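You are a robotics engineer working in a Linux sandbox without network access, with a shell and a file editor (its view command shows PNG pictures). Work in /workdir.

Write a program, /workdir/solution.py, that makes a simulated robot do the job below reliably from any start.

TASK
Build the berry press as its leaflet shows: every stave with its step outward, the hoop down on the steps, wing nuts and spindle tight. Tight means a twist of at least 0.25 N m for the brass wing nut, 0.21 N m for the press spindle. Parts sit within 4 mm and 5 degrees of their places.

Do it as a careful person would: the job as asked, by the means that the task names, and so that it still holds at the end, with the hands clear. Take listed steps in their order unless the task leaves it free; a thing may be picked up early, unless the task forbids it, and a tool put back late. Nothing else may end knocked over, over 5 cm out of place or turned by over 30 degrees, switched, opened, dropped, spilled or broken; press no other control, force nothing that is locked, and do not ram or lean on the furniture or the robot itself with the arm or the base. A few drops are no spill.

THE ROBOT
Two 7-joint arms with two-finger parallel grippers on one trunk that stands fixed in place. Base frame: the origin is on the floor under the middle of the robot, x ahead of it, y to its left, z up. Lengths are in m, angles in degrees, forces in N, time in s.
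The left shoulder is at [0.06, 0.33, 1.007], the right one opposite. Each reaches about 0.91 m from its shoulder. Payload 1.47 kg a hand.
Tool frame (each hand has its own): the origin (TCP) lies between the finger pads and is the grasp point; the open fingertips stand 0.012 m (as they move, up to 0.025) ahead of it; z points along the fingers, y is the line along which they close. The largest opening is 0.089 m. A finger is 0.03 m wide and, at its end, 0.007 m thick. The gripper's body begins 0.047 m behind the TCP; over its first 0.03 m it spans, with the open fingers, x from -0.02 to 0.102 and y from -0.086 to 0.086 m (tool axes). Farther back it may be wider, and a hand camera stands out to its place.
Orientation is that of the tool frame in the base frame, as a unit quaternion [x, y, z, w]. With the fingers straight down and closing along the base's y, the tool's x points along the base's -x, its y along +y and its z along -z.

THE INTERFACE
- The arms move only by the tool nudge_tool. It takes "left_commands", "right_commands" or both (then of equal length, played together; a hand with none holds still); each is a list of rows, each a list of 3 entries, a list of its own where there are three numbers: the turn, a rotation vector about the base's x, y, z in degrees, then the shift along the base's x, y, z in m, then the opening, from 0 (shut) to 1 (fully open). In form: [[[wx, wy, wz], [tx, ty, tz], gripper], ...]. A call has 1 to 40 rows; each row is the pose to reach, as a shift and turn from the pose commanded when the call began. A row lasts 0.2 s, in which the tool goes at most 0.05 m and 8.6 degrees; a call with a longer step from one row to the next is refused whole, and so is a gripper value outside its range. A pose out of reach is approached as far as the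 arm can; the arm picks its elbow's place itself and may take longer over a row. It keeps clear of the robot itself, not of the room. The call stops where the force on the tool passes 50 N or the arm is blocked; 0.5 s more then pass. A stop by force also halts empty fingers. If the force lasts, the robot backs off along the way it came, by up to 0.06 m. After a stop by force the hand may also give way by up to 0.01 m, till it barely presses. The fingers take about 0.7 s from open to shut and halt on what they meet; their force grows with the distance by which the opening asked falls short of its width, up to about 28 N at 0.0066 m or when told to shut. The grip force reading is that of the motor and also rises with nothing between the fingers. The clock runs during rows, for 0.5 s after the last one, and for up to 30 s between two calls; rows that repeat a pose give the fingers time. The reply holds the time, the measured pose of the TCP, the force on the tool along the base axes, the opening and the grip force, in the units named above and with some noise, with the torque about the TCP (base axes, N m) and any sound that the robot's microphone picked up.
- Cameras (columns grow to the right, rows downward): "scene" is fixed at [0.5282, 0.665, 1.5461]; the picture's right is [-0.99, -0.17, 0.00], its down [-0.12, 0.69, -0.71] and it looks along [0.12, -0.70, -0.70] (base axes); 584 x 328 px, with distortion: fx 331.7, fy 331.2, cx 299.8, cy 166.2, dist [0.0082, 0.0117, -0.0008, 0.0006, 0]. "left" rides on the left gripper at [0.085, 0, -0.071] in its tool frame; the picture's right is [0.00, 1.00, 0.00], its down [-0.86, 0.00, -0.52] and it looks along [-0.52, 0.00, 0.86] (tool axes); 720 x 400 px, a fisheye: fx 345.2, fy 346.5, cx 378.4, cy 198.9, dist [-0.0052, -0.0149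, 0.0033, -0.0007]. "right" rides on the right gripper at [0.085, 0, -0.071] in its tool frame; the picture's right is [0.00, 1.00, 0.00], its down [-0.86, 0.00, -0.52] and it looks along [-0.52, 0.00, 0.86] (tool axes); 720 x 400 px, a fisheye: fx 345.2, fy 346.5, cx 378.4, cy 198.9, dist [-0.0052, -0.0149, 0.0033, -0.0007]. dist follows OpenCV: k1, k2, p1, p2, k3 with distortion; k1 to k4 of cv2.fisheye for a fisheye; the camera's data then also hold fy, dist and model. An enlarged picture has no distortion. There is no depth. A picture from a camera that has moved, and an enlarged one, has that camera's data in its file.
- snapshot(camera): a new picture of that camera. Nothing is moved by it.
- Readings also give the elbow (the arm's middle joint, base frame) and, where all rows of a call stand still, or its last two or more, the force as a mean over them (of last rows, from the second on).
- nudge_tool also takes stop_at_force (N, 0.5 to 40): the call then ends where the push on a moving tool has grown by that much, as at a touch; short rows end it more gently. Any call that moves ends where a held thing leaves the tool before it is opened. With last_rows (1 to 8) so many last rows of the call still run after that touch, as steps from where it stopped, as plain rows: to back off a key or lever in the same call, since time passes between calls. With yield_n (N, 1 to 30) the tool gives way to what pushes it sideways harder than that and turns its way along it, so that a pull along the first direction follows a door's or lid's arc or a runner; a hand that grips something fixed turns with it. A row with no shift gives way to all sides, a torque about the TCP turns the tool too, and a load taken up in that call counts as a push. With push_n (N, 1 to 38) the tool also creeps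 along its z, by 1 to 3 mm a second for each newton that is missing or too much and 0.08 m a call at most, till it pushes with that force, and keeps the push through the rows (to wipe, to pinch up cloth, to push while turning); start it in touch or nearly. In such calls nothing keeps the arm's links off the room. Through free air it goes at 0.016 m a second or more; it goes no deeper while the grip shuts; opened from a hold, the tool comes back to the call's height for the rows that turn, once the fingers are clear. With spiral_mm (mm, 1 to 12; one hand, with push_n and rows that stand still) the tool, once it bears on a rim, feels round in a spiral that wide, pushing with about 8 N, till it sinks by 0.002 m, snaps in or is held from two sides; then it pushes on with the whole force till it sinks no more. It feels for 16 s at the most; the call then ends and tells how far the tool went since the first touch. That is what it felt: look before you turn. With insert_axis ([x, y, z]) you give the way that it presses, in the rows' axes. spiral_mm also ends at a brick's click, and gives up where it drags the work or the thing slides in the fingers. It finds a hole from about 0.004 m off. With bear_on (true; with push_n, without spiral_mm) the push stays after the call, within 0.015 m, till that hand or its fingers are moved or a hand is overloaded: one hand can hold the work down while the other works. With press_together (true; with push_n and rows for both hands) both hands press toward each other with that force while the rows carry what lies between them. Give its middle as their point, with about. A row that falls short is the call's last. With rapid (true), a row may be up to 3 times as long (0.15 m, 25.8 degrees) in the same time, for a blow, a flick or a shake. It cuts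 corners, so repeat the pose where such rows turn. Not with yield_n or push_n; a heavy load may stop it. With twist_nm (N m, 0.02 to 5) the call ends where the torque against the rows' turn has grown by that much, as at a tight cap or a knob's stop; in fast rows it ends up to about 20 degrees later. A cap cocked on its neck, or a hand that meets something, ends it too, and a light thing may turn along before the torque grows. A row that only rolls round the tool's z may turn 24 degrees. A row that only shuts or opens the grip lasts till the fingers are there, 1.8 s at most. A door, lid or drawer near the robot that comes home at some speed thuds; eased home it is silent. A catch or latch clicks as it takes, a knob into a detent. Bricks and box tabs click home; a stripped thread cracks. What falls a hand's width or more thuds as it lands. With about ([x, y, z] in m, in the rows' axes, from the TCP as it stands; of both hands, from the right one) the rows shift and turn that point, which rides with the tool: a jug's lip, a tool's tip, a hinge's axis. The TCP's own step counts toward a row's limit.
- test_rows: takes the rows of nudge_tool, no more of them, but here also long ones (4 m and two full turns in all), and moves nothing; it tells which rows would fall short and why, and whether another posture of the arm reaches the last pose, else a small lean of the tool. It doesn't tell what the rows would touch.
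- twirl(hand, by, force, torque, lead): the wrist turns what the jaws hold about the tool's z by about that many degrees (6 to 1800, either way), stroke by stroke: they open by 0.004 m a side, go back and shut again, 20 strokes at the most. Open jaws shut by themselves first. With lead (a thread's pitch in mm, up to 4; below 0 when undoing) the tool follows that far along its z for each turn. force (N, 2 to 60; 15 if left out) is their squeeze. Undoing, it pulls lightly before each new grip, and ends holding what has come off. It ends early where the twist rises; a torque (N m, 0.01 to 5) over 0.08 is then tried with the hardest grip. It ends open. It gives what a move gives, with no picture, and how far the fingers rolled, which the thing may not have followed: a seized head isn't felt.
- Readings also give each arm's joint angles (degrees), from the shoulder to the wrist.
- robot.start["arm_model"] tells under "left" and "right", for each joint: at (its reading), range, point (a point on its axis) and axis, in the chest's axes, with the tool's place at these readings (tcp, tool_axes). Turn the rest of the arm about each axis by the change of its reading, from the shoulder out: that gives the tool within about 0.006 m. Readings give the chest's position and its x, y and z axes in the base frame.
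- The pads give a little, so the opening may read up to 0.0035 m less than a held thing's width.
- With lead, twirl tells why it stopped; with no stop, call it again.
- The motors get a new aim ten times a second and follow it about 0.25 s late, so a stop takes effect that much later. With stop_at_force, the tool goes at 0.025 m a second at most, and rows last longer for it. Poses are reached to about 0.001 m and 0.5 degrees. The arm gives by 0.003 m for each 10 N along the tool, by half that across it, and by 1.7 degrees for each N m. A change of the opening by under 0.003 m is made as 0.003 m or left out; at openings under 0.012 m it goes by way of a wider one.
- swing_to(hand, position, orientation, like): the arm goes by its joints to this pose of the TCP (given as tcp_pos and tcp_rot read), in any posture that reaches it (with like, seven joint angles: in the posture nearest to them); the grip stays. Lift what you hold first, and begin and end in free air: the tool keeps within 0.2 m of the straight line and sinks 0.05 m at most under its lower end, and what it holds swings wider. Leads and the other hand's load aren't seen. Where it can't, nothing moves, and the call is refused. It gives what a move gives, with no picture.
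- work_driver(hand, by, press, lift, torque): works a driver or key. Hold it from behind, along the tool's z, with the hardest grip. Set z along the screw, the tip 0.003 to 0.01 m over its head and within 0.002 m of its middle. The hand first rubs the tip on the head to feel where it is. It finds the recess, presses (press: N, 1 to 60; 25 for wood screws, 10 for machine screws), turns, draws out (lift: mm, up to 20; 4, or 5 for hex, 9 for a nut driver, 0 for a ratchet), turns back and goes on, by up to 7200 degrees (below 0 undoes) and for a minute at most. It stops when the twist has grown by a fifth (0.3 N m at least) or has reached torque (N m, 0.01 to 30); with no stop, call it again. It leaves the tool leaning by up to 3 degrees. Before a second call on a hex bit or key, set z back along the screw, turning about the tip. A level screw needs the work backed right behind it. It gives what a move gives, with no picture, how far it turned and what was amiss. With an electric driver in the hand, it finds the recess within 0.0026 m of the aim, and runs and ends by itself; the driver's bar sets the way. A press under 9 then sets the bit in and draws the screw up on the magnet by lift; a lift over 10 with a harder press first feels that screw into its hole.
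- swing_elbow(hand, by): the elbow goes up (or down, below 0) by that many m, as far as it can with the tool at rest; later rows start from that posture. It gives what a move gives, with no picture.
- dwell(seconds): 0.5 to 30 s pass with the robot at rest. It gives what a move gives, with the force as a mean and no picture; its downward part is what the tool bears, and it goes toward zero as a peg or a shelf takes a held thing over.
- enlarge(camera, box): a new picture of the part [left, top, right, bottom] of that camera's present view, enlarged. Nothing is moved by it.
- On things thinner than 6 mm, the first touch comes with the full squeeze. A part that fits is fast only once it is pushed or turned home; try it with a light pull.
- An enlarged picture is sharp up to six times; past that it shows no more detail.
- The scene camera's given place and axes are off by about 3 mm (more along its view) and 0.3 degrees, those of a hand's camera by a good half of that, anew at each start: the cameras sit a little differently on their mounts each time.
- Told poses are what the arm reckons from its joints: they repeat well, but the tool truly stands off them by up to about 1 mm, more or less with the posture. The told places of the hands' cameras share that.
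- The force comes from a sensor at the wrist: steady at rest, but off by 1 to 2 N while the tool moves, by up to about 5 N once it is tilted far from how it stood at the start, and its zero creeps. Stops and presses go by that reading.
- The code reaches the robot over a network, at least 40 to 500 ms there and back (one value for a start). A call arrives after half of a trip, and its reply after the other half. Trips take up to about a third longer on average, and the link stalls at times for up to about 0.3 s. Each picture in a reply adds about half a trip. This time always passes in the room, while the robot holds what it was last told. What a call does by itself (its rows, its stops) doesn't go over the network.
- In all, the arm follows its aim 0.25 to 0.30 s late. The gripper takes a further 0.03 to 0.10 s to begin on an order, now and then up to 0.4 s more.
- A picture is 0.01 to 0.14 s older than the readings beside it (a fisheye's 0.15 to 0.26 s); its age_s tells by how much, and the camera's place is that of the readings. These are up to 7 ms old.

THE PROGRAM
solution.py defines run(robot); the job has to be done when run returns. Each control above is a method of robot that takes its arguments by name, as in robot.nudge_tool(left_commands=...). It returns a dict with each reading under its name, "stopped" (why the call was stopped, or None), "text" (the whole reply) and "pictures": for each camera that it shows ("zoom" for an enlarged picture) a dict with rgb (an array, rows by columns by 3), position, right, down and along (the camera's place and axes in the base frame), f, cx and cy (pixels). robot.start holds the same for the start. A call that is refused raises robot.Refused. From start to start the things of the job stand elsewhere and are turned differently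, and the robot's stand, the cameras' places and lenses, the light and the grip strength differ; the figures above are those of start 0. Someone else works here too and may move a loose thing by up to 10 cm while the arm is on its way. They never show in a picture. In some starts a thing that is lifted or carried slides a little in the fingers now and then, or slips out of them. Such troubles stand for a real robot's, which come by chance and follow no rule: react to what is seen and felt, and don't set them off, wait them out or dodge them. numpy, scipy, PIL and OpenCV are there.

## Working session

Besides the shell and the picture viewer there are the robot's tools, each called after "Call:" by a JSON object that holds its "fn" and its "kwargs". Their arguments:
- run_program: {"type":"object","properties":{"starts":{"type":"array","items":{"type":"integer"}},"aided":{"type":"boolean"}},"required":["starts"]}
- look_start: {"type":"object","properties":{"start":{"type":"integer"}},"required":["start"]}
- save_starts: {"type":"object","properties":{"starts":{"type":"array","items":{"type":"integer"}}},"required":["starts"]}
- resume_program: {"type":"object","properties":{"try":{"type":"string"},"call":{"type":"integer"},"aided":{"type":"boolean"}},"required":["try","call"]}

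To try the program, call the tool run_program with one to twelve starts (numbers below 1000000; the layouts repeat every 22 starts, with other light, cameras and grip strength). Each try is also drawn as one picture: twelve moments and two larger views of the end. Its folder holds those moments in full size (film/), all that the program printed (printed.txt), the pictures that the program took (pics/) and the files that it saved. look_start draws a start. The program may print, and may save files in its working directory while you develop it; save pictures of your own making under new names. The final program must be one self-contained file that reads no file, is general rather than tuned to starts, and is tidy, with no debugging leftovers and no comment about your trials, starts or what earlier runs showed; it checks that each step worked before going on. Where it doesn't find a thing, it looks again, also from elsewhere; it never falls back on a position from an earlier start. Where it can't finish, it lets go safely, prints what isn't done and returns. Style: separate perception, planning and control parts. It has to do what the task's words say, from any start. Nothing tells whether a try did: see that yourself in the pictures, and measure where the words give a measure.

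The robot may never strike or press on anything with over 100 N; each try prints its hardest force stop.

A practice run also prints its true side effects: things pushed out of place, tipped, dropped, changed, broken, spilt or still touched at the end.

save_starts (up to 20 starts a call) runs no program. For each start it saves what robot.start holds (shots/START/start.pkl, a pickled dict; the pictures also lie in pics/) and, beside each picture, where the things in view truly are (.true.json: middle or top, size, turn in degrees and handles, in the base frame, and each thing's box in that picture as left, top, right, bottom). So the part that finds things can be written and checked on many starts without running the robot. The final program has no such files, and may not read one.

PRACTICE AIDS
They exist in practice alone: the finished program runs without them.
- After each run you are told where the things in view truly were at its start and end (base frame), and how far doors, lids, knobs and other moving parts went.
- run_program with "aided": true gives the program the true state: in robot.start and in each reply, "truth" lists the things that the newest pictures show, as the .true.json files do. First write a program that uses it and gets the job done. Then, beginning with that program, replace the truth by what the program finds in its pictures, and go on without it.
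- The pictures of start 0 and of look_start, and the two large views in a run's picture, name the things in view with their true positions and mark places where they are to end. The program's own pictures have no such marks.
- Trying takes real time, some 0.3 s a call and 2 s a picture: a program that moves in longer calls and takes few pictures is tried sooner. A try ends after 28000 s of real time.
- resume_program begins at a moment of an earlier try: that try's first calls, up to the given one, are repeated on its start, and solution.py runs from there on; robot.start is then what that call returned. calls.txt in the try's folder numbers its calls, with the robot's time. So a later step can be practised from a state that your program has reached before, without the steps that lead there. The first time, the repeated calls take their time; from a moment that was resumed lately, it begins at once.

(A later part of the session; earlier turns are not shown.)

```bash
cd /workdir; ls; wc -l src/* dev/*
```

```text
dev
mont.py
pics
runs
shots
solution.py
src
start0
tmp
  202 src/10_geometry.py
   68 src/20_kit.py
  146 src/30_perception.py
   35 dev/base0.py
   55 dev/dv.py
   61 dev/meas.py
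  567 total
```

```bash
cd /workdir; cat src/10_geometry.py src/20_kit.py src/30_perception.py
```

```text
"""Builds the berry press as its leaflet shows.

The file has five parts: geometry and the shapes of the kit, perception, planning, control, and the job itself.
Lengths are in metres and angles in degrees; a pose is a 4 x 4 matrix.
"""
import itertools

import cv2
import numpy as np
from scipy.spatial import ConvexHull
from scipy.spatial.transform import Rotation

# ======================================================================================================================
# Geometry
# ======================================================================================================================

X, Y, Z = np.eye(3)
MM = 0.001
TABLE = 0.74
norm = np.linalg.norm


def unit(vector):
    return vector / (norm(vector, axis=-1, keepdims=True) + 1e-12)


def turn(vector):
    """Pose that turns about the origin by a rotation vector."""
    pose = np.eye(4)
    pose[:3, :3] = cv2.Rodrigues(np.radians(np.asarray(vector, float)))[0]
    return pose


def shift(vector):
    pose = np.eye(4)
    pose[:3, 3] = vector
    return pose


def frame(origin, y_axis, z_axis):
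    """Pose with the given z axis, and its y axis as near to the given one as can be."""
    z_axis = unit(np.asarray(z_axis, float))
    x_axis = unit(np.cross(y_axis, z_axis))
    pose = shift(origin)
    pose[:3, :3] = np.column_stack([x_axis, np.cross(z_axis, x_axis), z_axis])
    return pose


def inverse(pose):
    back = np.eye(4)
    back[:3, :3] = pose[:3, :3].T
    back[:3, 3] = -pose[:3, 3] @ pose[:3, :3]
    return back


def apply(pose, points):
    return np.asarray(points, float) @ pose[:3, :3].T + pose[:3, 3]


def rotation_between(start, end):
    """Rotation vector, in base axes, that takes one pose's orientation to another's."""
    return Rotation.from_matrix(end[:3, :3] @ start[:3, :3].T).as_rotvec(degrees=True)


def displaced(pose, rotation, offset):
    """The pose turned about its own origin and shifted, both in base axes."""
    moved = turn(rotation) @ pose
    moved[:3, 3] = pose[:3, 3] + offset
    return moved


def lifted(pose, height):
    return shift(Z * height) @ pose


def bearing(angle):
    return np.array([np.cos(np.radians(angle)), np.sin(np.radians(angle)), 0.0])


def heading(vector):
    return np.degrees(np.arctan2(vector[1], vector[0]))


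def angle_between(first, second):
    return np.degrees(np.arccos(np.clip(unit(first) @ unit(second), -1, 1)))


def wrapped(angle, period=360):
    return (angle + period / 2) % period - period / 2


def levelled(pose):
    """The pose with its z axis set upright."""
    return frame(pose[:3, 3], pose[:3, 1], Z)


def circle(radius, z=0.0, sides=32, phase=0.0):
    angles = np.radians(phase + np.arange(sides) * 360 / sides)
    return np.column_stack([radius * np.cos(angles), radius * np.sin(angles), np.full(sides, z)])


def lathe(*profile):
    """Corners of a round body about the z axis, from (radius, z) pairs."""
    return np.vstack([circle(radius, z) for radius, z in profile])


def cylinder(radius, low, high):
    return lathe((radius, low), (radius, high))


def box(xs, ys, zs):
    return np.array(list(itertools.product(xs, ys, zs)), float)


class Solid:
    """A convex body: its face planes, its edges with the normals on either side, and its surface triangles."""

    def __init__(self, corners):
        hull = ConvexHull(corners)
        self.corners = corners[hull.vertices]
        self.centre = self.corners.mean(0)
        self.radius = norm(self.corners - self.centre, axis=1).max()
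        self.planes = hull.equations[np.unique(hull.equations.round(6), axis=0, return_index=True)[1]]
        self.triangles = corners[hull.simplices]
        self.edges = []
        normals = hull.equations[:, :3]
        for face, neighbours in enumerate(hull.neighbors):
            for corner, other in enumerate(neighbours):
                if face < other and normals[face] @ normals[other] < 0.9999:
                    start, end = corners[np.delete(hull.simplices[face], corner)]
                    self.edges.append((start, end, normals[face], normals[other]))

    def distance(self, points):
        return (points @ self.planes[:, :3].T + self.planes[:, 3]).max(1)

    def hides(self, points, eye, margin):
        """Whether the body, grown by the margin, lies between each point and the eye."""
        at_point = points @ self.planes[:, :3].T + self.planes[:, 3] - margin
        slope = self.planes[:, :3] @ eye + self.planes[:, 3] - margin - at_point
        crossing = -at_point / np.where(slope == 0, 1e-12, slope)
        enter = np.where(slope < 0, crossing, 0).max(1)
        leave = np.where(slope >= 0, crossing, 1).min(1)
        return np.maximum(enter, 0) < np.minimum(leave, 1)


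class Shape:
    """A rigid part: convex bodies plus marks, which are closed outlines on a face. Sizes are given in millimetres.

    `points` are spaced along its edges for matching with pictures, `skin` over its surface for keeping clear of it.
    Bodies listed as `plain` take up room but show no edge worth matching.
    """

    def __init__(self, bodies, marks=(), plain=(), spacing=3.0):
        self.solids = [Solid(np.asarray(corners, float) * MM) for corners in [*bodies, *plain]]
        samples = []
        for solid in self.solids[:len(bodies)]:
            own = np.vstack([self._sample(*edge, spacing * MM) for edge in solid.edges])
            for other in self.solids:
                if other is not solid:
                    own = own[other.distance(own[:, :3]) > 1e-5]
            samples.append(own)
        for outline, facing in marks:
            samples += [self._sample(start * MM, end * MM, facing, -facing * 0, spacing * MM)
                        for start, end in zip(outline, np.roll(outline, -1, 0))]
        self.points, self.tangents, self.normals, self.other_normals = np.split(np.vstack(samples), 4, axis=1)
        self.sharp = (self.normals * self.other_normals).sum(1) < 0.8
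        self.corners = np.vstack([solid.corners for solid in self.solids])
        self.middle = (self.corners.min(0) + self.corners.max(0)) / 2
        self.skin = self._cover(3 * MM)

    @staticmethod
    def _sample(start, end, normal, other_normal, spacing):
        count = max(1, int(round(norm(end - start) / spacing)))
        points = start + (np.arange(count)[:, None] + 0.5) / count * (end - start)
        return np.hstack([points, np.tile([*unit(end - start), *normal, *other_normal], (count, 1))])

    def _cover(self, spacing):
        points = [self.corners]
        for a, b, c in np.vstack([solid.triangles for solid in self.solids]):
            steps = np.linspace(0, 1, int(max(norm(b - a), norm(c - a)) / spacing) + 2)
            u, v = (grid.reshape(-1, 1) for grid in np.meshgrid(steps, steps))
            points.append((a + u * (b - a) + v * (c - a))[(u + v)[:, 0] < 1.001])
        points = np.vstack(points)
        return points[np.unique(np.round(points / spacing) @ [1, 1e3, 1e6], return_index=True)[1]]

    def outline(self, eye):
        """Which edge points make a contour or a crease for an eye in the part's frame."""
        sight = eye - self.points
        first, second = (self.normals * sight).sum(1) > 0, (self.other_normals * sight).sum(1) > 0
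        seen = np.flatnonzero((first != second) | (self.sharp & first))
        return seen[~self.hides(self.points[seen], eye, -0.05 * MM)]

    def hides(self, points, eye, margin):
        hidden = np.zeros(len(points), bool)
        sight = unit(points - eye)
        for solid in self.solids:
            near = ~hidden & (norm(np.cross(sight, solid.centre - eye), axis=1) < solid.radius + 2 * abs(margin))
            if near.any():
                hidden[near] = solid.hides(points[near], eye, margin)
        return hidden


# ======================================================================================================================
# The kit and the gripper
# ======================================================================================================================

def pan_shape(top=37.5, inner=58.7, outer=80.1, rim=98.5, rim_in=94.5, rim_top=27.5, lug=126.0, lug_w=13.0, lug_top=27.5,
              rod=112.0, rod_top=171.0, wedge_in=63.8, wedge_out=78.0, wedge_a=2.7, wedge_b=6.5, rod_r=4.0):
    """Origin on the table under its middle; the rods stand on the x axis, the spout points along -y."""
    corner = 1 / np.cos(np.radians(15))
    ring = np.vstack([circle(outer * corner, z, 12) for z in (12, top)])
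    dish = np.vstack([circle(rim, z, 30, 90) for z in (6, rim_top)])
    lugs = [box((side * 94, side * lug), (-lug_w, lug_w), (6, lug_top)) for side in (-1, 1)]
    rods = [cylinder(4, lug_top, 147) + X * side * rod for side in (-1, 1)]
    threads = [lathe((rod_r, 147), (rod_r, rod_top - 1.2), (2.8, rod_top)) + X * side * rod for side in (-1, 1)]
    spout = np.vstack([box((-21, 21), [-92], (6, 28)), box((-11, 11), [-119], (6, 17))])
    wedge = np.array([[wedge_in, -wedge_a, top], [wedge_out, -wedge_b, top], [wedge_out, wedge_b, top], [wedge_in, wedge_a, top]])
    marks = [circle(inner * corner, top, 12), circle(rim_in, rim_top, 30, 90), circle(rim, rim_top, 30, 90)]
    marks += [apply(turn(Z * angle), wedge) for angle in range(0, 360, 30)]
    return Shape([ring, *lugs, *threads], [(mark, Z) for mark in marks], [dish, spout, *rods], spacing=4)


def stave_shape(w=12.5, t=7.0, step=83.0, neck=1.0, taper=93.0, tip=-3.5, top=105.0):
    """Origin in the middle of its foot; the step faces +y."""
    upper = np.vstack([box((-w, w), (-t, neck), (step, taper)), box((-w, w), (-t, tip), [top])])
    return Shape([box((-w, w), (-t, t), (0, step)), upper])


def rack_shape(a=55.0, b=69.5, h=22.5):
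    return Shape([box((-a, a), (-b, b), (0, h))], spacing=4)


def hoop_shape(outer=75.5, inner=72.5, h=16.0):
    rings = [circle(radius, z, 24) for radius in (71.5, 75) for z in (0.5, h - 0.5)]
    wall = [np.vstack([ring[[k - 1, k]] for ring in rings]) for k in range(24)]
    return Shape([], [(circle(radius, h, 96), Z) for radius in (inner, outer)], wall, spacing=5)


def plate_shape(r=56.5, h=12.0, flange=21.0, flange_top=16.0, knob=11.0, top=52.0):
    return Shape([cylinder(r, 0, h), cylinder(flange, h, flange_top), cylinder(knob, flange_top, top)])


def tube_shape(r=8.0, h=102.0, bore=5.0):
    return Shape([cylinder(r, 0, h)], [(circle(bore, h, 24), Z), (circle(bore, 0, 24), -Z)])


def board_shape(a=145.0, b=27.5, h=9.0, x=107.0, r=15.0, top=51.0, bore=7.5):
    return Shape([box((-a, a), (-b, b), (0, h)), cylinder(r, h, top) + X * x], [(circle(bore, top, 16) + X * x, Z)], spacing=4)


def beam_shape(a=128.0, b=16.0, h=20.0, r=14.5, top=28.0, bore=9.0, hole=4.75, rod=112.0):
    """Origin in the middle of its underside, its length along x."""
    marks = [circle(bore, top, 24), circle(hole, h, 16) + X * rod, circle(hole, h, 16) - X * rod]
    return Shape([box((-a, a), (-b, b), (0, h)), cylinder(r, h, top)], [(mark, Z) for mark in marks], spacing=4)


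def nut_shape(r=10.0, h=13.0, bore=4.3, t=2.0, z0=3.0, x1=20.0, z1=6.5, x2=24.0, z2=15.5, x3=22.0, z3=22.0, x4=16.0, z4=23.0, x5=8.5):
    """Origin in the middle of its seat, the wings along x."""
    wing = [(8.5, z0), (x1, z1), (x2, z2), (x3, z3), (x4, z4), (x5, 13)]
    wings = [[(side * x, y, z) for x, z in wing for y in (-t, t)] for side in (-1, 1)]
    return Shape([cylinder(r, 0, h), *wings], [(circle(bore, h, 16), Z), (circle(bore, 0, 16), -Z)], spacing=1.5)


def spindle_shape(r=12.0, h=24.0, bar=30.0, bar_r=5.0, bar_z=14.0, thread=32.0, thread_r=6.8, shaft=5.5, length=85.0):
    """Origin under its head, the shaft down the z axis, the tommy bar along x."""
    tommy = cylinder(bar_r, -bar, bar)[:, ::-1] + Z * bar_z
    pin = lathe((shaft, -thread), (shaft, 3 - length), (shaft - 2, -length))
    return Shape([cylinder(r, 0, h), tommy, cylinder(thread_r, -thread, 0), pin], spacing=2)


# ======================================================================================================================
# Perception
# ======================================================================================================================

class Thing:
    """A shape with the pose at which it is believed to be."""

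    def __init__(self, name, shape, pose):
        self.name, self.shape, self.pose = name, shape, pose

    @property
    def middle(self):
        return apply(self.pose, self.shape.middle)


class View:
    """An enlarged (undistorted) picture. `mount` corrects the told camera pose; `fingers` hide part of it."""

    def __init__(self, picture, mount, fingers=()):
        self.rgb = picture["rgb"]
        self.told = frame(picture["position"], picture["down"], picture["along"])
        self.pose = self.told @ mount
        self.focal = picture["f"]
        self.centre = np.array([picture["cx"], picture["cy"]])
        self.fingers = list(fingers)
        smooth = cv2.GaussianBlur(self.rgb.astype(np.float32), (0, 0), 0.8)
        self.tone = np.log(smooth + 0.25 * smooth.mean() + 1)

    @property
    def eye(self):
        return self.pose[:3, 3]

    def project(self, points):
        local = apply(inverse(self.pose), points)
        return local[..., :2] / np.maximum(local[..., 2:], 1e-3) * self.focal + self.centre

    def covers(self, pixels, border=4):
        return ((pixels >= border) & (pixels < np.array(self.rgb.shape[1::-1]) - border)).all(-1)

    def hidden(self, points, things, margin=0.7 * MM):
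        hidden = np.zeros(len(points), bool)
        for thing in things:
            back = inverse(thing.pose)
            hidden |= thing.shape.hides(apply(back, points), apply(back, self.eye), margin)
        return hidden

    def edges_of(self, thing, others):
        """Indices of the thing's edge points that this picture shows."""
        index = thing.shape.outline(apply(inverse(thing.pose), self.eye))
        points = apply(thing.pose, thing.shape.points[index])
        end_on = np.abs((unit(points - self.eye) * (thing.shape.tangents[index] @ thing.pose[:3, :3].T)).sum(1)) > 0.985
        others = [other for other in [*others, *self.fingers] if other is not thing]
        return index[self.covers(self.project(points)) & ~end_on & ~self.hidden(points, others)]


def sample_image(image, pixels):
    pixels = pixels.astype(np.float32)
    return cv2.remap(image, pixels[..., 0], pixels[..., 1], cv2.INTER_LINEAR, borderMode=cv2.BORDER_REPLICATE)


class EdgeMatch:
    """For each visible edge point of a thing, the strongest picture edges within reach across it."""

    CHOICES = 4
    FAINTEST = 0.022

    def __init__(self, view, thing, others, reach):
        self.view = view
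        index = view.edges_of(thing, others)
        self.points = thing.shape.points[index]
        if not len(index):
            return
        points = apply(thing.pose, self.points)
        pixels = view.project(points)
        along = unit(view.project(points + MM * thing.shape.tangents[index] @ thing.pose[:3, :3].T) - pixels)
        self.across = along[:, ::-1] * [1, -1]
        self.scale = view.focal / np.median((points - view.eye) @ view.pose[:3, 2])
        half = int(max(3, reach * self.scale)) + 2
        offsets = np.arange(-half, half + 1.0)
        line = pixels[:, None] + offsets[:, None] * self.across[:, None]
        profile = np.mean([sample_image(view.tone, line + step * along[:, None]) for step in (-3, -1.5, 0, 1.5, 3)], 0)
        slope = norm(profile[:, 2:] - profile[:, :-2], axis=2) / 2
        before, here, after = slope[:, :-2], slope[:, 1:-1], slope[:, 2:]
        peak = np.where((here > before) & (here >= after) & (here > self.FAINTEST), here, 0)
        place = offsets[2:-2] + 0.5 * (before - after) / np.minimum(before - 2 * here + after, -1e-9)
        best = np.argsort(-peak, axis=1)[:, :self.CHOICES]
        peak = np.take_along_axis(peak, best, 1)
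        self.strength = peak / (peak + 0.08)
        self.places = np.where(peak > 0, np.take_along_axis(place, best, 1), 0) + (pixels * self.across).sum(1)[:, None]

    def misses(self, pose, width):
        """Signed distance from each point to its likeliest edge, and how far that edge can be trusted."""
        here = (self.view.project(apply(pose, self.points)) * self.across).sum(1)
        miss = (self.places - here[:, None]) / self.scale
        trust = self.strength * np.exp(-0.5 * (miss / max(width, 0.7 / self.scale)) ** 2)
        best = np.arange(len(miss)), trust.argmax(1)
        return miss[best], trust[best]

    def gradient(self, pose):
        """The points in the base frame, and the direction in which moving each lessens its miss."""
        points = apply(pose, self.points)
        local = apply(inverse(self.view.pose), points)
        sideways = np.column_stack([self.across, -(self.across * local[:, :2]).sum(1) / local[:, 2]])
        return points, sideways * (self.view.focal / self.scale / local[:, 2:]) @ self.view.pose[:3, :3].T


def match_edges(thing, views, others, reach):
    matches = [EdgeMatch(view, thing, others, reach) for view in views]
    return [match for match in matches if len(match.points)]


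def agreement(thing, views, others=(), width=0.5 * MM):
    """How well the pictures bear out the thing's edges, from 0 to 1."""
    trust = [match.misses(thing.pose, width)[1] for match in match_edges(thing, views, others, 3 * width)]
    return float(np.minimum(np.concatenate(trust) / 0.5, 1).mean()) if sum(map(len, trust)) > 15 else 0.0


def fit_pose(thing, views, others=(), reach=4 * MM, slack=(10, 10, 10, 10, 10, 10), pivot=None, finest=0.25 * MM):
    """Moves the thing till its edges lie on those in the pictures; returns their agreement.

    `slack` tells how far it may be off: in millimetres along, then in degrees about, the axes of the pivot.
    """
    pivot = shift(thing.middle) if pivot is None else pivot
    start = inverse(pivot) @ thing.pose
    stiffness = np.diag(1 / np.concatenate([np.array(slack[:3]) * MM, np.radians(slack[3:])]) ** 2)
    change = np.zeros(6)
    width = reach / 2
    while True:
        matches = match_edges(thing, views, others, 2.5 * width)
        for _ in range(6):
            curvature, pull = stiffness.copy(), -stiffness @ change
            for match in matches:
                miss, trust = match.misses(thing.pose, width)
                points, gradient = match.gradient(thing.pose)
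                lever = np.cross(points - apply(pivot, change[:3]), gradient)
                jacobian = np.hstack([gradient @ pivot[:3, :3], lever @ pivot[:3, :3]])
                weighted = jacobian.T * trust / (4 * width) ** 2
                curvature += weighted @ jacobian
                pull += weighted @ miss
            change += np.linalg.solve(curvature, pull)
            thing.pose = pivot @ shift(change[:3]) @ turn(np.degrees(change[3:])) @ start
        if width <= finest * 1.01:
            return agreement(thing, views, others)
        width = max(finest, width / 2)
```

```bash
cd /workdir; cat dev/dv.py dev/base0.py dev/meas.py; cat solution.py; ls runs
```

```text
import json,glob,cv2,numpy as np,inspect,sys,time
for f in sorted(glob.glob('/workdir/src/[1-4]*.py')): exec(compile(open(f).read(),f,'exec'))
def pic(f):
    f=f.replace('.png',''); j=json.load(open(f+'.json')); j={k:(np.array(v) if isinstance(v,list) else v) for k,v in j.items()}
    j['rgb']=cv2.imread(f+'.png')[:,:,::-1].copy(); return j
def mnt(c): return shift(c[:3])@turn(np.degrees(c[3:6]))
def draw(view,things,s=1,others=None,crop=False):
    im=cv2.resize(view.rgb[:,:,::-1].copy(),None,fx=s,fy=s,interpolation=cv2.INTER_CUBIC)
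    for t in things:
        i=view.edges_of(t,things if others is None else others)
        for u in view.project(apply(t.pose,t.shape.points[i])):
            cv2.circle(im,tuple(np.round(((u+.5)*s-.5)*16).astype(int)),14,(0,255,0),-1,cv2.LINE_AA,4)
    return im
def sheet(ims,cols,out='/workdir/tmp/m.png'):
    H=max(i.shape[0] for i in ims);W=max(i.shape[1] for i in ims)
    M=np.zeros(((len(ims)+cols-1)//cols*H,cols*W,3),np.uint8)
    for k,i in enumerate(ims): M[k//cols*H:k//cols*H+i.shape[0],k%cols*W:k%cols*W+i.shape[1]]=i
    cv2.imwrite(out,M)
def show(p): return np.round(p[:3,3]*1000,1).tolist(),round(heading(p[:3,0]),2),np.round(p[:3,2],4).tolist()
def fit_dims(make,names,items,widths=(1.0,.6,.35,.25),mount=None,posefree=(1,1,1,1,1,1),extra=False,fixed={}):
    """items: list of (pose, views, others). Fits shape dims (+poses, +camera mount)."""
    from scipy.spatial import cKDTree
    cover=Shape._cover; Shape._cover=lambda s,x:None
    par={n:inspect.signature(make).parameters[n].default for n in names}; par.update(fixed)
    poses=[i[0] for i in items]; ex=np.zeros(3)
    for w in widths:
      for it in range(2):
        sh=make(**par); alt=[make(**{**par,n:par[n]+.05}) for n in names]
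        J=[];r=[];W=[]
        for k,(p0,views,others) in enumerate(items):
            th=Thing('',sh,poses[k])
            for m in match_edges(th,views,others,2.5*w*MM):
                miss,tr=m.misses(th.pose,w*MM); P,G=m.gradient(th.pose)
                cols=[]
                for a in alt:
                    d,i=cKDTree(a.points).query(m.points); dp=a.points[i]-m.points
                    dp-=(dp*a.tangents[i]).sum(1)[:,None]*a.tangents[i]; dp[norm(dp,axis=1)>.15*MM]=0
                    cols.append(((dp@th.pose[:3,:3].T)*G).sum(1)/(.05*MM))
                Jp=np.zeros((len(P),6*len(items))); Jp[:,6*k:6*k+6]=np.hstack([G,np.cross(P-th.pose[:3,3],G)*10])*posefree
                Rc=m.view.pose[:3,:3]
                Jc=-np.hstack([G@Rc,np.cross(P-m.view.eye,G)@Rc*3])*(mount is not None)
                Je=np.c_[m.across/m.scale*1000,((m.view.project(P)-m.view.centre)*m.across).sum(1)/m.scale*3]*extra
                J.append(np.hstack([np.array(cols).T.reshape(len(P),-1),Jp,Jc,Je]));r.append(miss);W.append(tr)
        J=np.vstack(J);r=np.concatenate(r);W=np.concatenate(W)
        d=np.linalg.solve(J.T*W@J+np.eye(J.shape[1])*.02,J.T*W@r)
        for n,x in zip(names,d): par[n]+=x/MM
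        d=d[len(names):]
        for k in range(len(items)): poses[k]=displaced(poses[k],np.degrees(d[6*k+3:6*k+6]*10),d[6*k:6*k+3])
        if mount is not None:
            mount=mount@shift(d[-9:-6])@turn(np.degrees(d[-6:-3]*3)); ex+=d[-3:]*[1000,1000,3]
            for v in {id(v):v for i in items for v in i[1]}.values(): v.pose=v.told@mount; v.centre=v.centre+d[-3:-1]*1000; v.focal*=1+3*d[-1]
    print(make.__name__,{k:round(float(v),2) for k,v in par.items()},'trust %.2f rms %.3f'%(W.mean(),np.sqrt((W*r*r).sum()/W.sum())/MM),ex if extra else '')
    for p in poses[:3]: print('  ',show(p))
    Shape._cover=cover
    return sh,poses,mount
import numpy as np, time, pickle
from scipy.spatial.transform import Rotation as Rot
DOWN=np.array([[-1.,0,0],[0,1,0],[0,0,-1]])
def rz(d): return Rot.from_euler('z',d,degrees=True).as_matrix()
def ry(d): return Rot.from_euler('y',d,degrees=True).as_matrix()
def rx(d): return Rot.from_euler('x',d,degrees=True).as_matrix()
def tool(yaw=0,tilt=0): return rz(yaw)@ry(-tilt)@DOWN
class B:
    def __init__(s,robot):
        s.r=robot; s.last=dict(robot.start); s.g={h:min(1,s.last[h+'_opening']/0.0888) for h in('left','right')}
    def call(s,name,**k):
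        t=time.time(); r=getattr(s.r,name)(**k); s.last.update(r); s.dt=time.time()-t; return r
    def p(s,h): return np.array(s.last[h+'_tcp_pos'])
    def R(s,h): return Rot.from_quat(s.last[h+'_tcp_rot']).as_matrix()
    def move(s,h,p=None,R=None,g=None,step=0.04,rstep=8,hold=1,**k):
        d=np.zeros(3) if p is None else np.array(p)-s.p(h)
        w=np.zeros(3) if R is None else Rot.from_matrix(R@s.R(h).T).as_rotvec(degrees=True)
        if g is not None: s.g[h]=g
        n=int(max(1,np.ceil(np.linalg.norm(d)/step),np.ceil(np.linalg.norm(w)/rstep)))
        rows=[[list(w*i/n),list(d*i/n),s.g[h]] for i in list(range(1,n+1))+[n]*hold]
        r=s.call('nudge_tool',**{h+'_commands':rows},**k)
        print('move',h,p,'->',s.p(h),'F',r[h+'_ft_force'],'M',r[h+'_moment'],'op',r[h+'_opening'],r[h+'_grasp_force'],'q',r[h+'_joint angles'],r['stopped'],'t',r['t'],'dt %.1f'%s.dt)
        return r
    def px(s,h,P):
        R=s.R(h); c=s.p(h)+R@[0.085,0,-0.071]
        v=np.array([[0,1,0],[-.856,0,-.517],[-.517,0,.856]])@R.T@(np.array(P)-c)
        r=np.hypot(v[0],v[1]); th=np.arctan2(r,v[2])
        return np.array([378.4,198.9])+345*th*v[:2]/r
    def zoom(s,h,P,half):
        u=s.px(h,P); u=np.clip(u,[half,half],[720-half,400-half])
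        return s.call('enlarge',camera=h,box=[int(u[0]-half),int(u[1]-half),int(u[0]+half),int(u[1]+half)])
    def aim(s,h,P,dist,yaw,tilt,off=12):
        R=tool(yaw,tilt); a=np.radians(31.1-off)
        c=np.array(P)-dist*(R@[-np.sin(a),0,np.cos(a)])
        return s.move(h,c-R@[0.085,0,-0.071],R)
import json,cv2,numpy as np,pickle,os
from scipy.spatial.transform import Rotation as Rot
from scipy.optimize import least_squares
class V:
    def __init__(s,f,corr=np.zeros(6)):
        s.j=j=json.load(open(f+'.json')); s.im=cv2.imread(f+'.png')
        R=np.array([j['right'],j['down'],j['along']]).T
        u,_,vt=np.linalg.svd(R); s.R0=u@vt; s.p0=np.array(j['position']); s.f=j['f']; s.c=np.array([j['cx'],j['cy']]); s.set(corr)
    def set(s,c):
        s.R=s.R0@Rot.from_rotvec(c[3:6]).as_matrix(); s.p=s.p0+s.R0@c[:3]
        s.f=s.j['f']*(1+(c[6] if len(c)>6 else 0)); s.c=np.array([s.j['cx'],s.j['cy']])+(c[7:9] if len(c)>7 else 0)
    def ray(s,u):
        u=np.atleast_2d(u); d=np.c_[(u-s.c)/s.f,np.ones(len(u))]@s.R.T; return d/np.linalg.norm(d,axis=1)[:,None]
    def proj(s,P):
        v=(np.atleast_2d(P)-s.p)@s.R; return v[...,:2]/v[...,2:]*s.f+s.c
    def plane(s,u,z,ax=2):
        d=s.ray(u); return s.p+d*((z-s.p[ax])/d[:,ax])[:,None]
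    def ortho(s,o,ex,ey,w,h,res,grid=0.01):
        a,b=np.meshgrid(np.arange(-w/2,w/2,res),np.arange(-h/2,h/2,res))
        P=np.array(o)+a[...,None]*np.array(ex)+b[...,None]*np.array(ey)
        u=s.proj(P).astype(np.float32); im=cv2.remap(s.im,u[...,0],u[...,1],cv2.INTER_CUBIC)
        if grid:
            g=im.copy()
            for k in range(-40,40):
                x=int(round((k*grid+w/2)/res)); y=int(round((k*grid+h/2)/res))
                cv2.line(g,(x,0),(x,9999),(255,255,0),1); cv2.line(g,(0,y),(9999,y),(255,255,0),1)
            im=cv2.addWeighted(im,.75,g,.25,0)
            for k in range(-40,40):
                x=int(round((k*grid+w/2)/res)); y=int(round((k*grid+h/2)/res))
                cv2.putText(im,str(int(round(k*grid*1000))),(x+1,10),0,.33,(255,255,255));cv2.putText(im,str(int(round(k*grid*1000))),(1,y-1),0,.33,(255,255,255))
        return im
def tri(*obs):
    A=np.zeros((3,3));b=np.zeros(3)
    for v,u in obs:
        d=v.ray(np.array(u,float))[0];M=np.eye(3)-np.outer(d,d);A+=M;b+=M@v.p
    P=np.linalg.solve(A,b); return np.round(P,4),[np.round(v.proj(P)[0]-u,1).tolist() for v,u in obs]
if __name__=='__main__':
    D='runs/006_start15/pics/'
    ids=[4,5,7,8,11,12,14,15,21,23,24,26,30,32,35,40,43,45,49,51]
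    vs=[V(D+'%03d_zoom'%i) for i in ids]
    sift=cv2.SIFT_create(contrastThreshold=0.01); ft=[sift.detectAndCompute(v.im,None) for v in vs]
    M=[]
    def err(a,b,ua,ub):
        da,db=a.ray(ua),b.ray(ub); n=np.cross(da,b.p-a.p); n/=np.linalg.norm(n,axis=1)[:,None]; return (n*db).sum(1)*1000
    for i in range(len(vs)):
        for j in range(i):
            if np.linalg.norm(vs[i].p-vs[j].p)<0.01: continue
            m=[a for a,b in cv2.BFMatcher().knnMatch(ft[i][1],ft[j][1],k=2) if a.distance<.7*b.distance]
            if len(m)<5: continue
            ua=np.array([ft[i][0][a.queryIdx].pt for a in m])-.25;ub=np.array([ft[j][0][a.trainIdx].pt for a in m])-.25
            k=np.abs(err(vs[i],vs[j],ua,ub))<25
            if k.sum()>=5: M.append((i,j,ua[k][:60],ub[k][:60]))
    def res(c):
        for v in vs: v.set(c)
        return np.concatenate([err(vs[i],vs[j],a,b) for i,j,a,b in M])
    print(len(M))
    for n in (6,7,9):
        c=np.zeros(n); print(np.median(np.abs(res(c))))
        for fs in (5,1,.5):
            c=least_squares(res,c,loss='cauchy',f_scale=fs,x_scale='jac').x
        print(np.round(c,5).tolist(),np.median(np.abs(res(c))),len(res(c)))
import numpy as np, time, pickle
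from scipy.spatial.transform import Rotation as Rot
DOWN=np.array([[-1.,0,0],[0,1,0],[0,0,-1]])
def rz(d): return Rot.from_euler('z',d,degrees=True).as_matrix()
def ry(d): return Rot.from_euler('y',d,degrees=True).as_matrix()
def rx(d): return Rot.from_euler('x',d,degrees=True).as_matrix()
def tool(yaw=0,tilt=0): return rz(yaw)@ry(-tilt)@DOWN
class B:
    def __init__(s,robot):
        s.r=robot; s.last=dict(robot.start); s.g={h:min(1,s.last[h+'_opening']/0.0888) for h in('left','right')}
    def call(s,name,**k):
        t=time.time(); r=getattr(s.r,name)(**k); s.last.update(r); s.dt=time.time()-t; return r
    def p(s,h): return np.array(s.last[h+'_tcp_pos'])
    def R(s,h): return Rot.from_quat(s.last[h+'_tcp_rot']).as_matrix()
    def move(s,h,p=None,R=None,g=None,step=0.04,rstep=8,hold=1,**k):
        d=np.zeros(3) if p is None else np.array(p)-s.p(h)
        w=np.zeros(3) if R is None else Rot.from_matrix(R@s.R(h).T).as_rotvec(degrees=True)
        if g is not None: s.g[h]=g
        n=int(max(1,np.ceil(np.linalg.norm(d)/step),np.ceil(np.linalg.norm(w)/rstep)))
        rows=[[list(w*i/n),list(d*i/n),s.g[h]] for i in list(range(1,n+1))+[n]*hold]
        r=s.call('nudge_tool',**{h+'_commands':rows},**k)
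        print('move',h,p,'->',s.p(h),'F',r[h+'_ft_force'],'M',r[h+'_moment'],'op',r[h+'_opening'],r[h+'_grasp_force'],'q',r[h+'_joint angles'],r['stopped'],'t',r['t'],'dt %.1f'%s.dt)
        return r
    def px(s,h,P):
        R=s.R(h); c=s.p(h)+R@[0.085,0,-0.071]
        v=np.array([[0,1,0],[-.856,0,-.517],[-.517,0,.856]])@R.T@(np.array(P)-c)
        r=np.hypot(v[0],v[1]); th=np.arctan2(r,v[2])
        return np.array([378.4,198.9])+345*th*v[:2]/r
    def zoom(s,h,P,half):
        u=s.px(h,P); u=np.clip(u,[half,half],[720-half,400-half])
        return s.call('enlarge',camera=h,box=[int(u[0]-half),int(u[1]-half),int(u[0]+half),int(u[1]+half)])
    def aim(s,h,P,dist,yaw,tilt,off=12):
        R=tool(yaw,tilt); a=np.radians(31.1-off)
        c=np.array(P)-dist*(R@[-np.sin(a),0,np.cos(a)])
        return s.move(h,c-R@[0.085,0,-0.071],R)
def both(b,L,R_,n):
    cmds={}
    for h,(p,R) in (('left',L),('right',R_)):
        d=np.array(p)-b.p(h); w=Rot.from_matrix(R@b.R(h).T).as_rotvec(degrees=True)
        cmds[h+'_commands']=[[list(w*i/n),list(d*i/n),1] for i in list(range(1,n+1))+[n,n]]
    r=b.call('nudge_tool',**cmds); print(r['stopped'],r['left_joint angles'],r['right_joint angles'],r['left_elbow'],r['right_elbow'],b.dt)
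def cam(c,yaw,tilt):
    R=tool(yaw,tilt); return np.array(c)-R@[0.085,0,-0.071],R
def run(robot):
    b=B(robot)
    both(b,([0.48,0.3,1.08],tool(90,0)),([0.48,-0.35,1.08],tool(-90,0)),12)
    both(b,cam([0.69,0.33,1.16],180,-25),cam([0.69,-0.13,1.16],-180,-25),12)
    for h in ('left','right'):
        b.call('snapshot',camera=h); b.call('enlarge',camera=h,box=[178,0,578,400])
    both(b,cam([0.69,0.08,1.16],180,-25),cam([0.69,-0.40,1.16],-180,-25),7)
    for h in ('left','right'):
        b.call('snapshot',camera=h); b.call('enlarge',camera=h,box=[178,0,578,400])
    print(time.time(),' '*3000)
002_start1
004_start0
005_start0
006_start15
008_start15
009_start22
009_start23
009_start24
009_start25
009_start26
009_start27
009_start28
009_start29
009_start30
009_start31
009_start32
```

```bash
cd /workdir; ls start0/pics pics tmp | head -80; ls runs/009_start22/pics runs/004_start0/pics runs/005_start0/pics runs/002_start1/pics | grep png | tr '\n' ' '; cat mont.py
```

```text
pics:

start0/pics:
000_left.json
000_left.png
000_right.json
000_right.png
000_scene.json
000_scene.png

tmp:
m.png
m2.png
m3.png
sc0.png
sc1.png
000_left.png 000_right.png 000_scene.png 000_left.png 000_right.png 000_scene.png 001_zoom.png 002_zoom.png 003_zoom.png 004_zoom.png 005_zoom.png 006_zoom.png 007_zoom.png 008_zoom.png 009_zoom.png 000_left.png 000_right.png 000_scene.png 003_right.png 004_zoom.png 008_right.png 000_left.png 000_right.png 000_scene.png 004_left.png 005_zoom.png 006_right.png 007_zoom.png 009_left.png 010_zoom.png 011_right.png 012_zoom.png import cv2,sys,numpy as np
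out=sys.argv[1]; cols=int(sys.argv[2]); fs=sys.argv[3:]
import os
sc=float(os.environ.get('SC',1))
ims=[cv2.imread(f) for f in fs]
ims=[cv2.resize(i,None,fx=sc,fy=sc,interpolation=cv2.INTER_AREA) for i in ims]
H=max(i.shape[0] for i in ims);W=max(i.shape[1] for i in ims)
rows=(len(ims)+cols-1)//cols
M=np.zeros((rows*H,cols*W,3),np.uint8)
for k,(i,f) in enumerate(zip(ims,fs)):
    i=i.copy();cv2.putText(i,f.split('/')[-1][:-4],(4,14),0,.5,(0,255,255),1)
    M[k//cols*H:k//cols*H+i.shape[0],k%cols*W:k%cols*W+i.shape[1]]=i
cv2.imwrite(out,M)
```

View /workdir/start0/pics/000_scene.png

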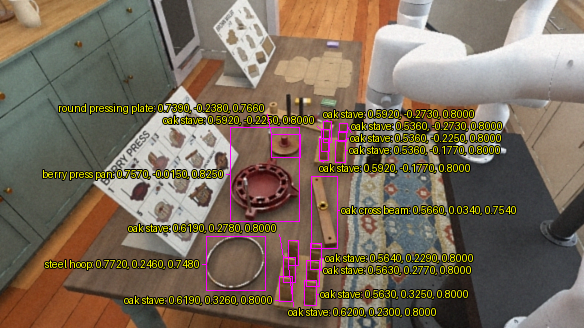

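```bash
cd /workdir; SC=0.7 python mont.py tmp/m.png 2 runs/009_start22/pics/{005,007,010,012}_zoom.png
```

```text
(no output)
```

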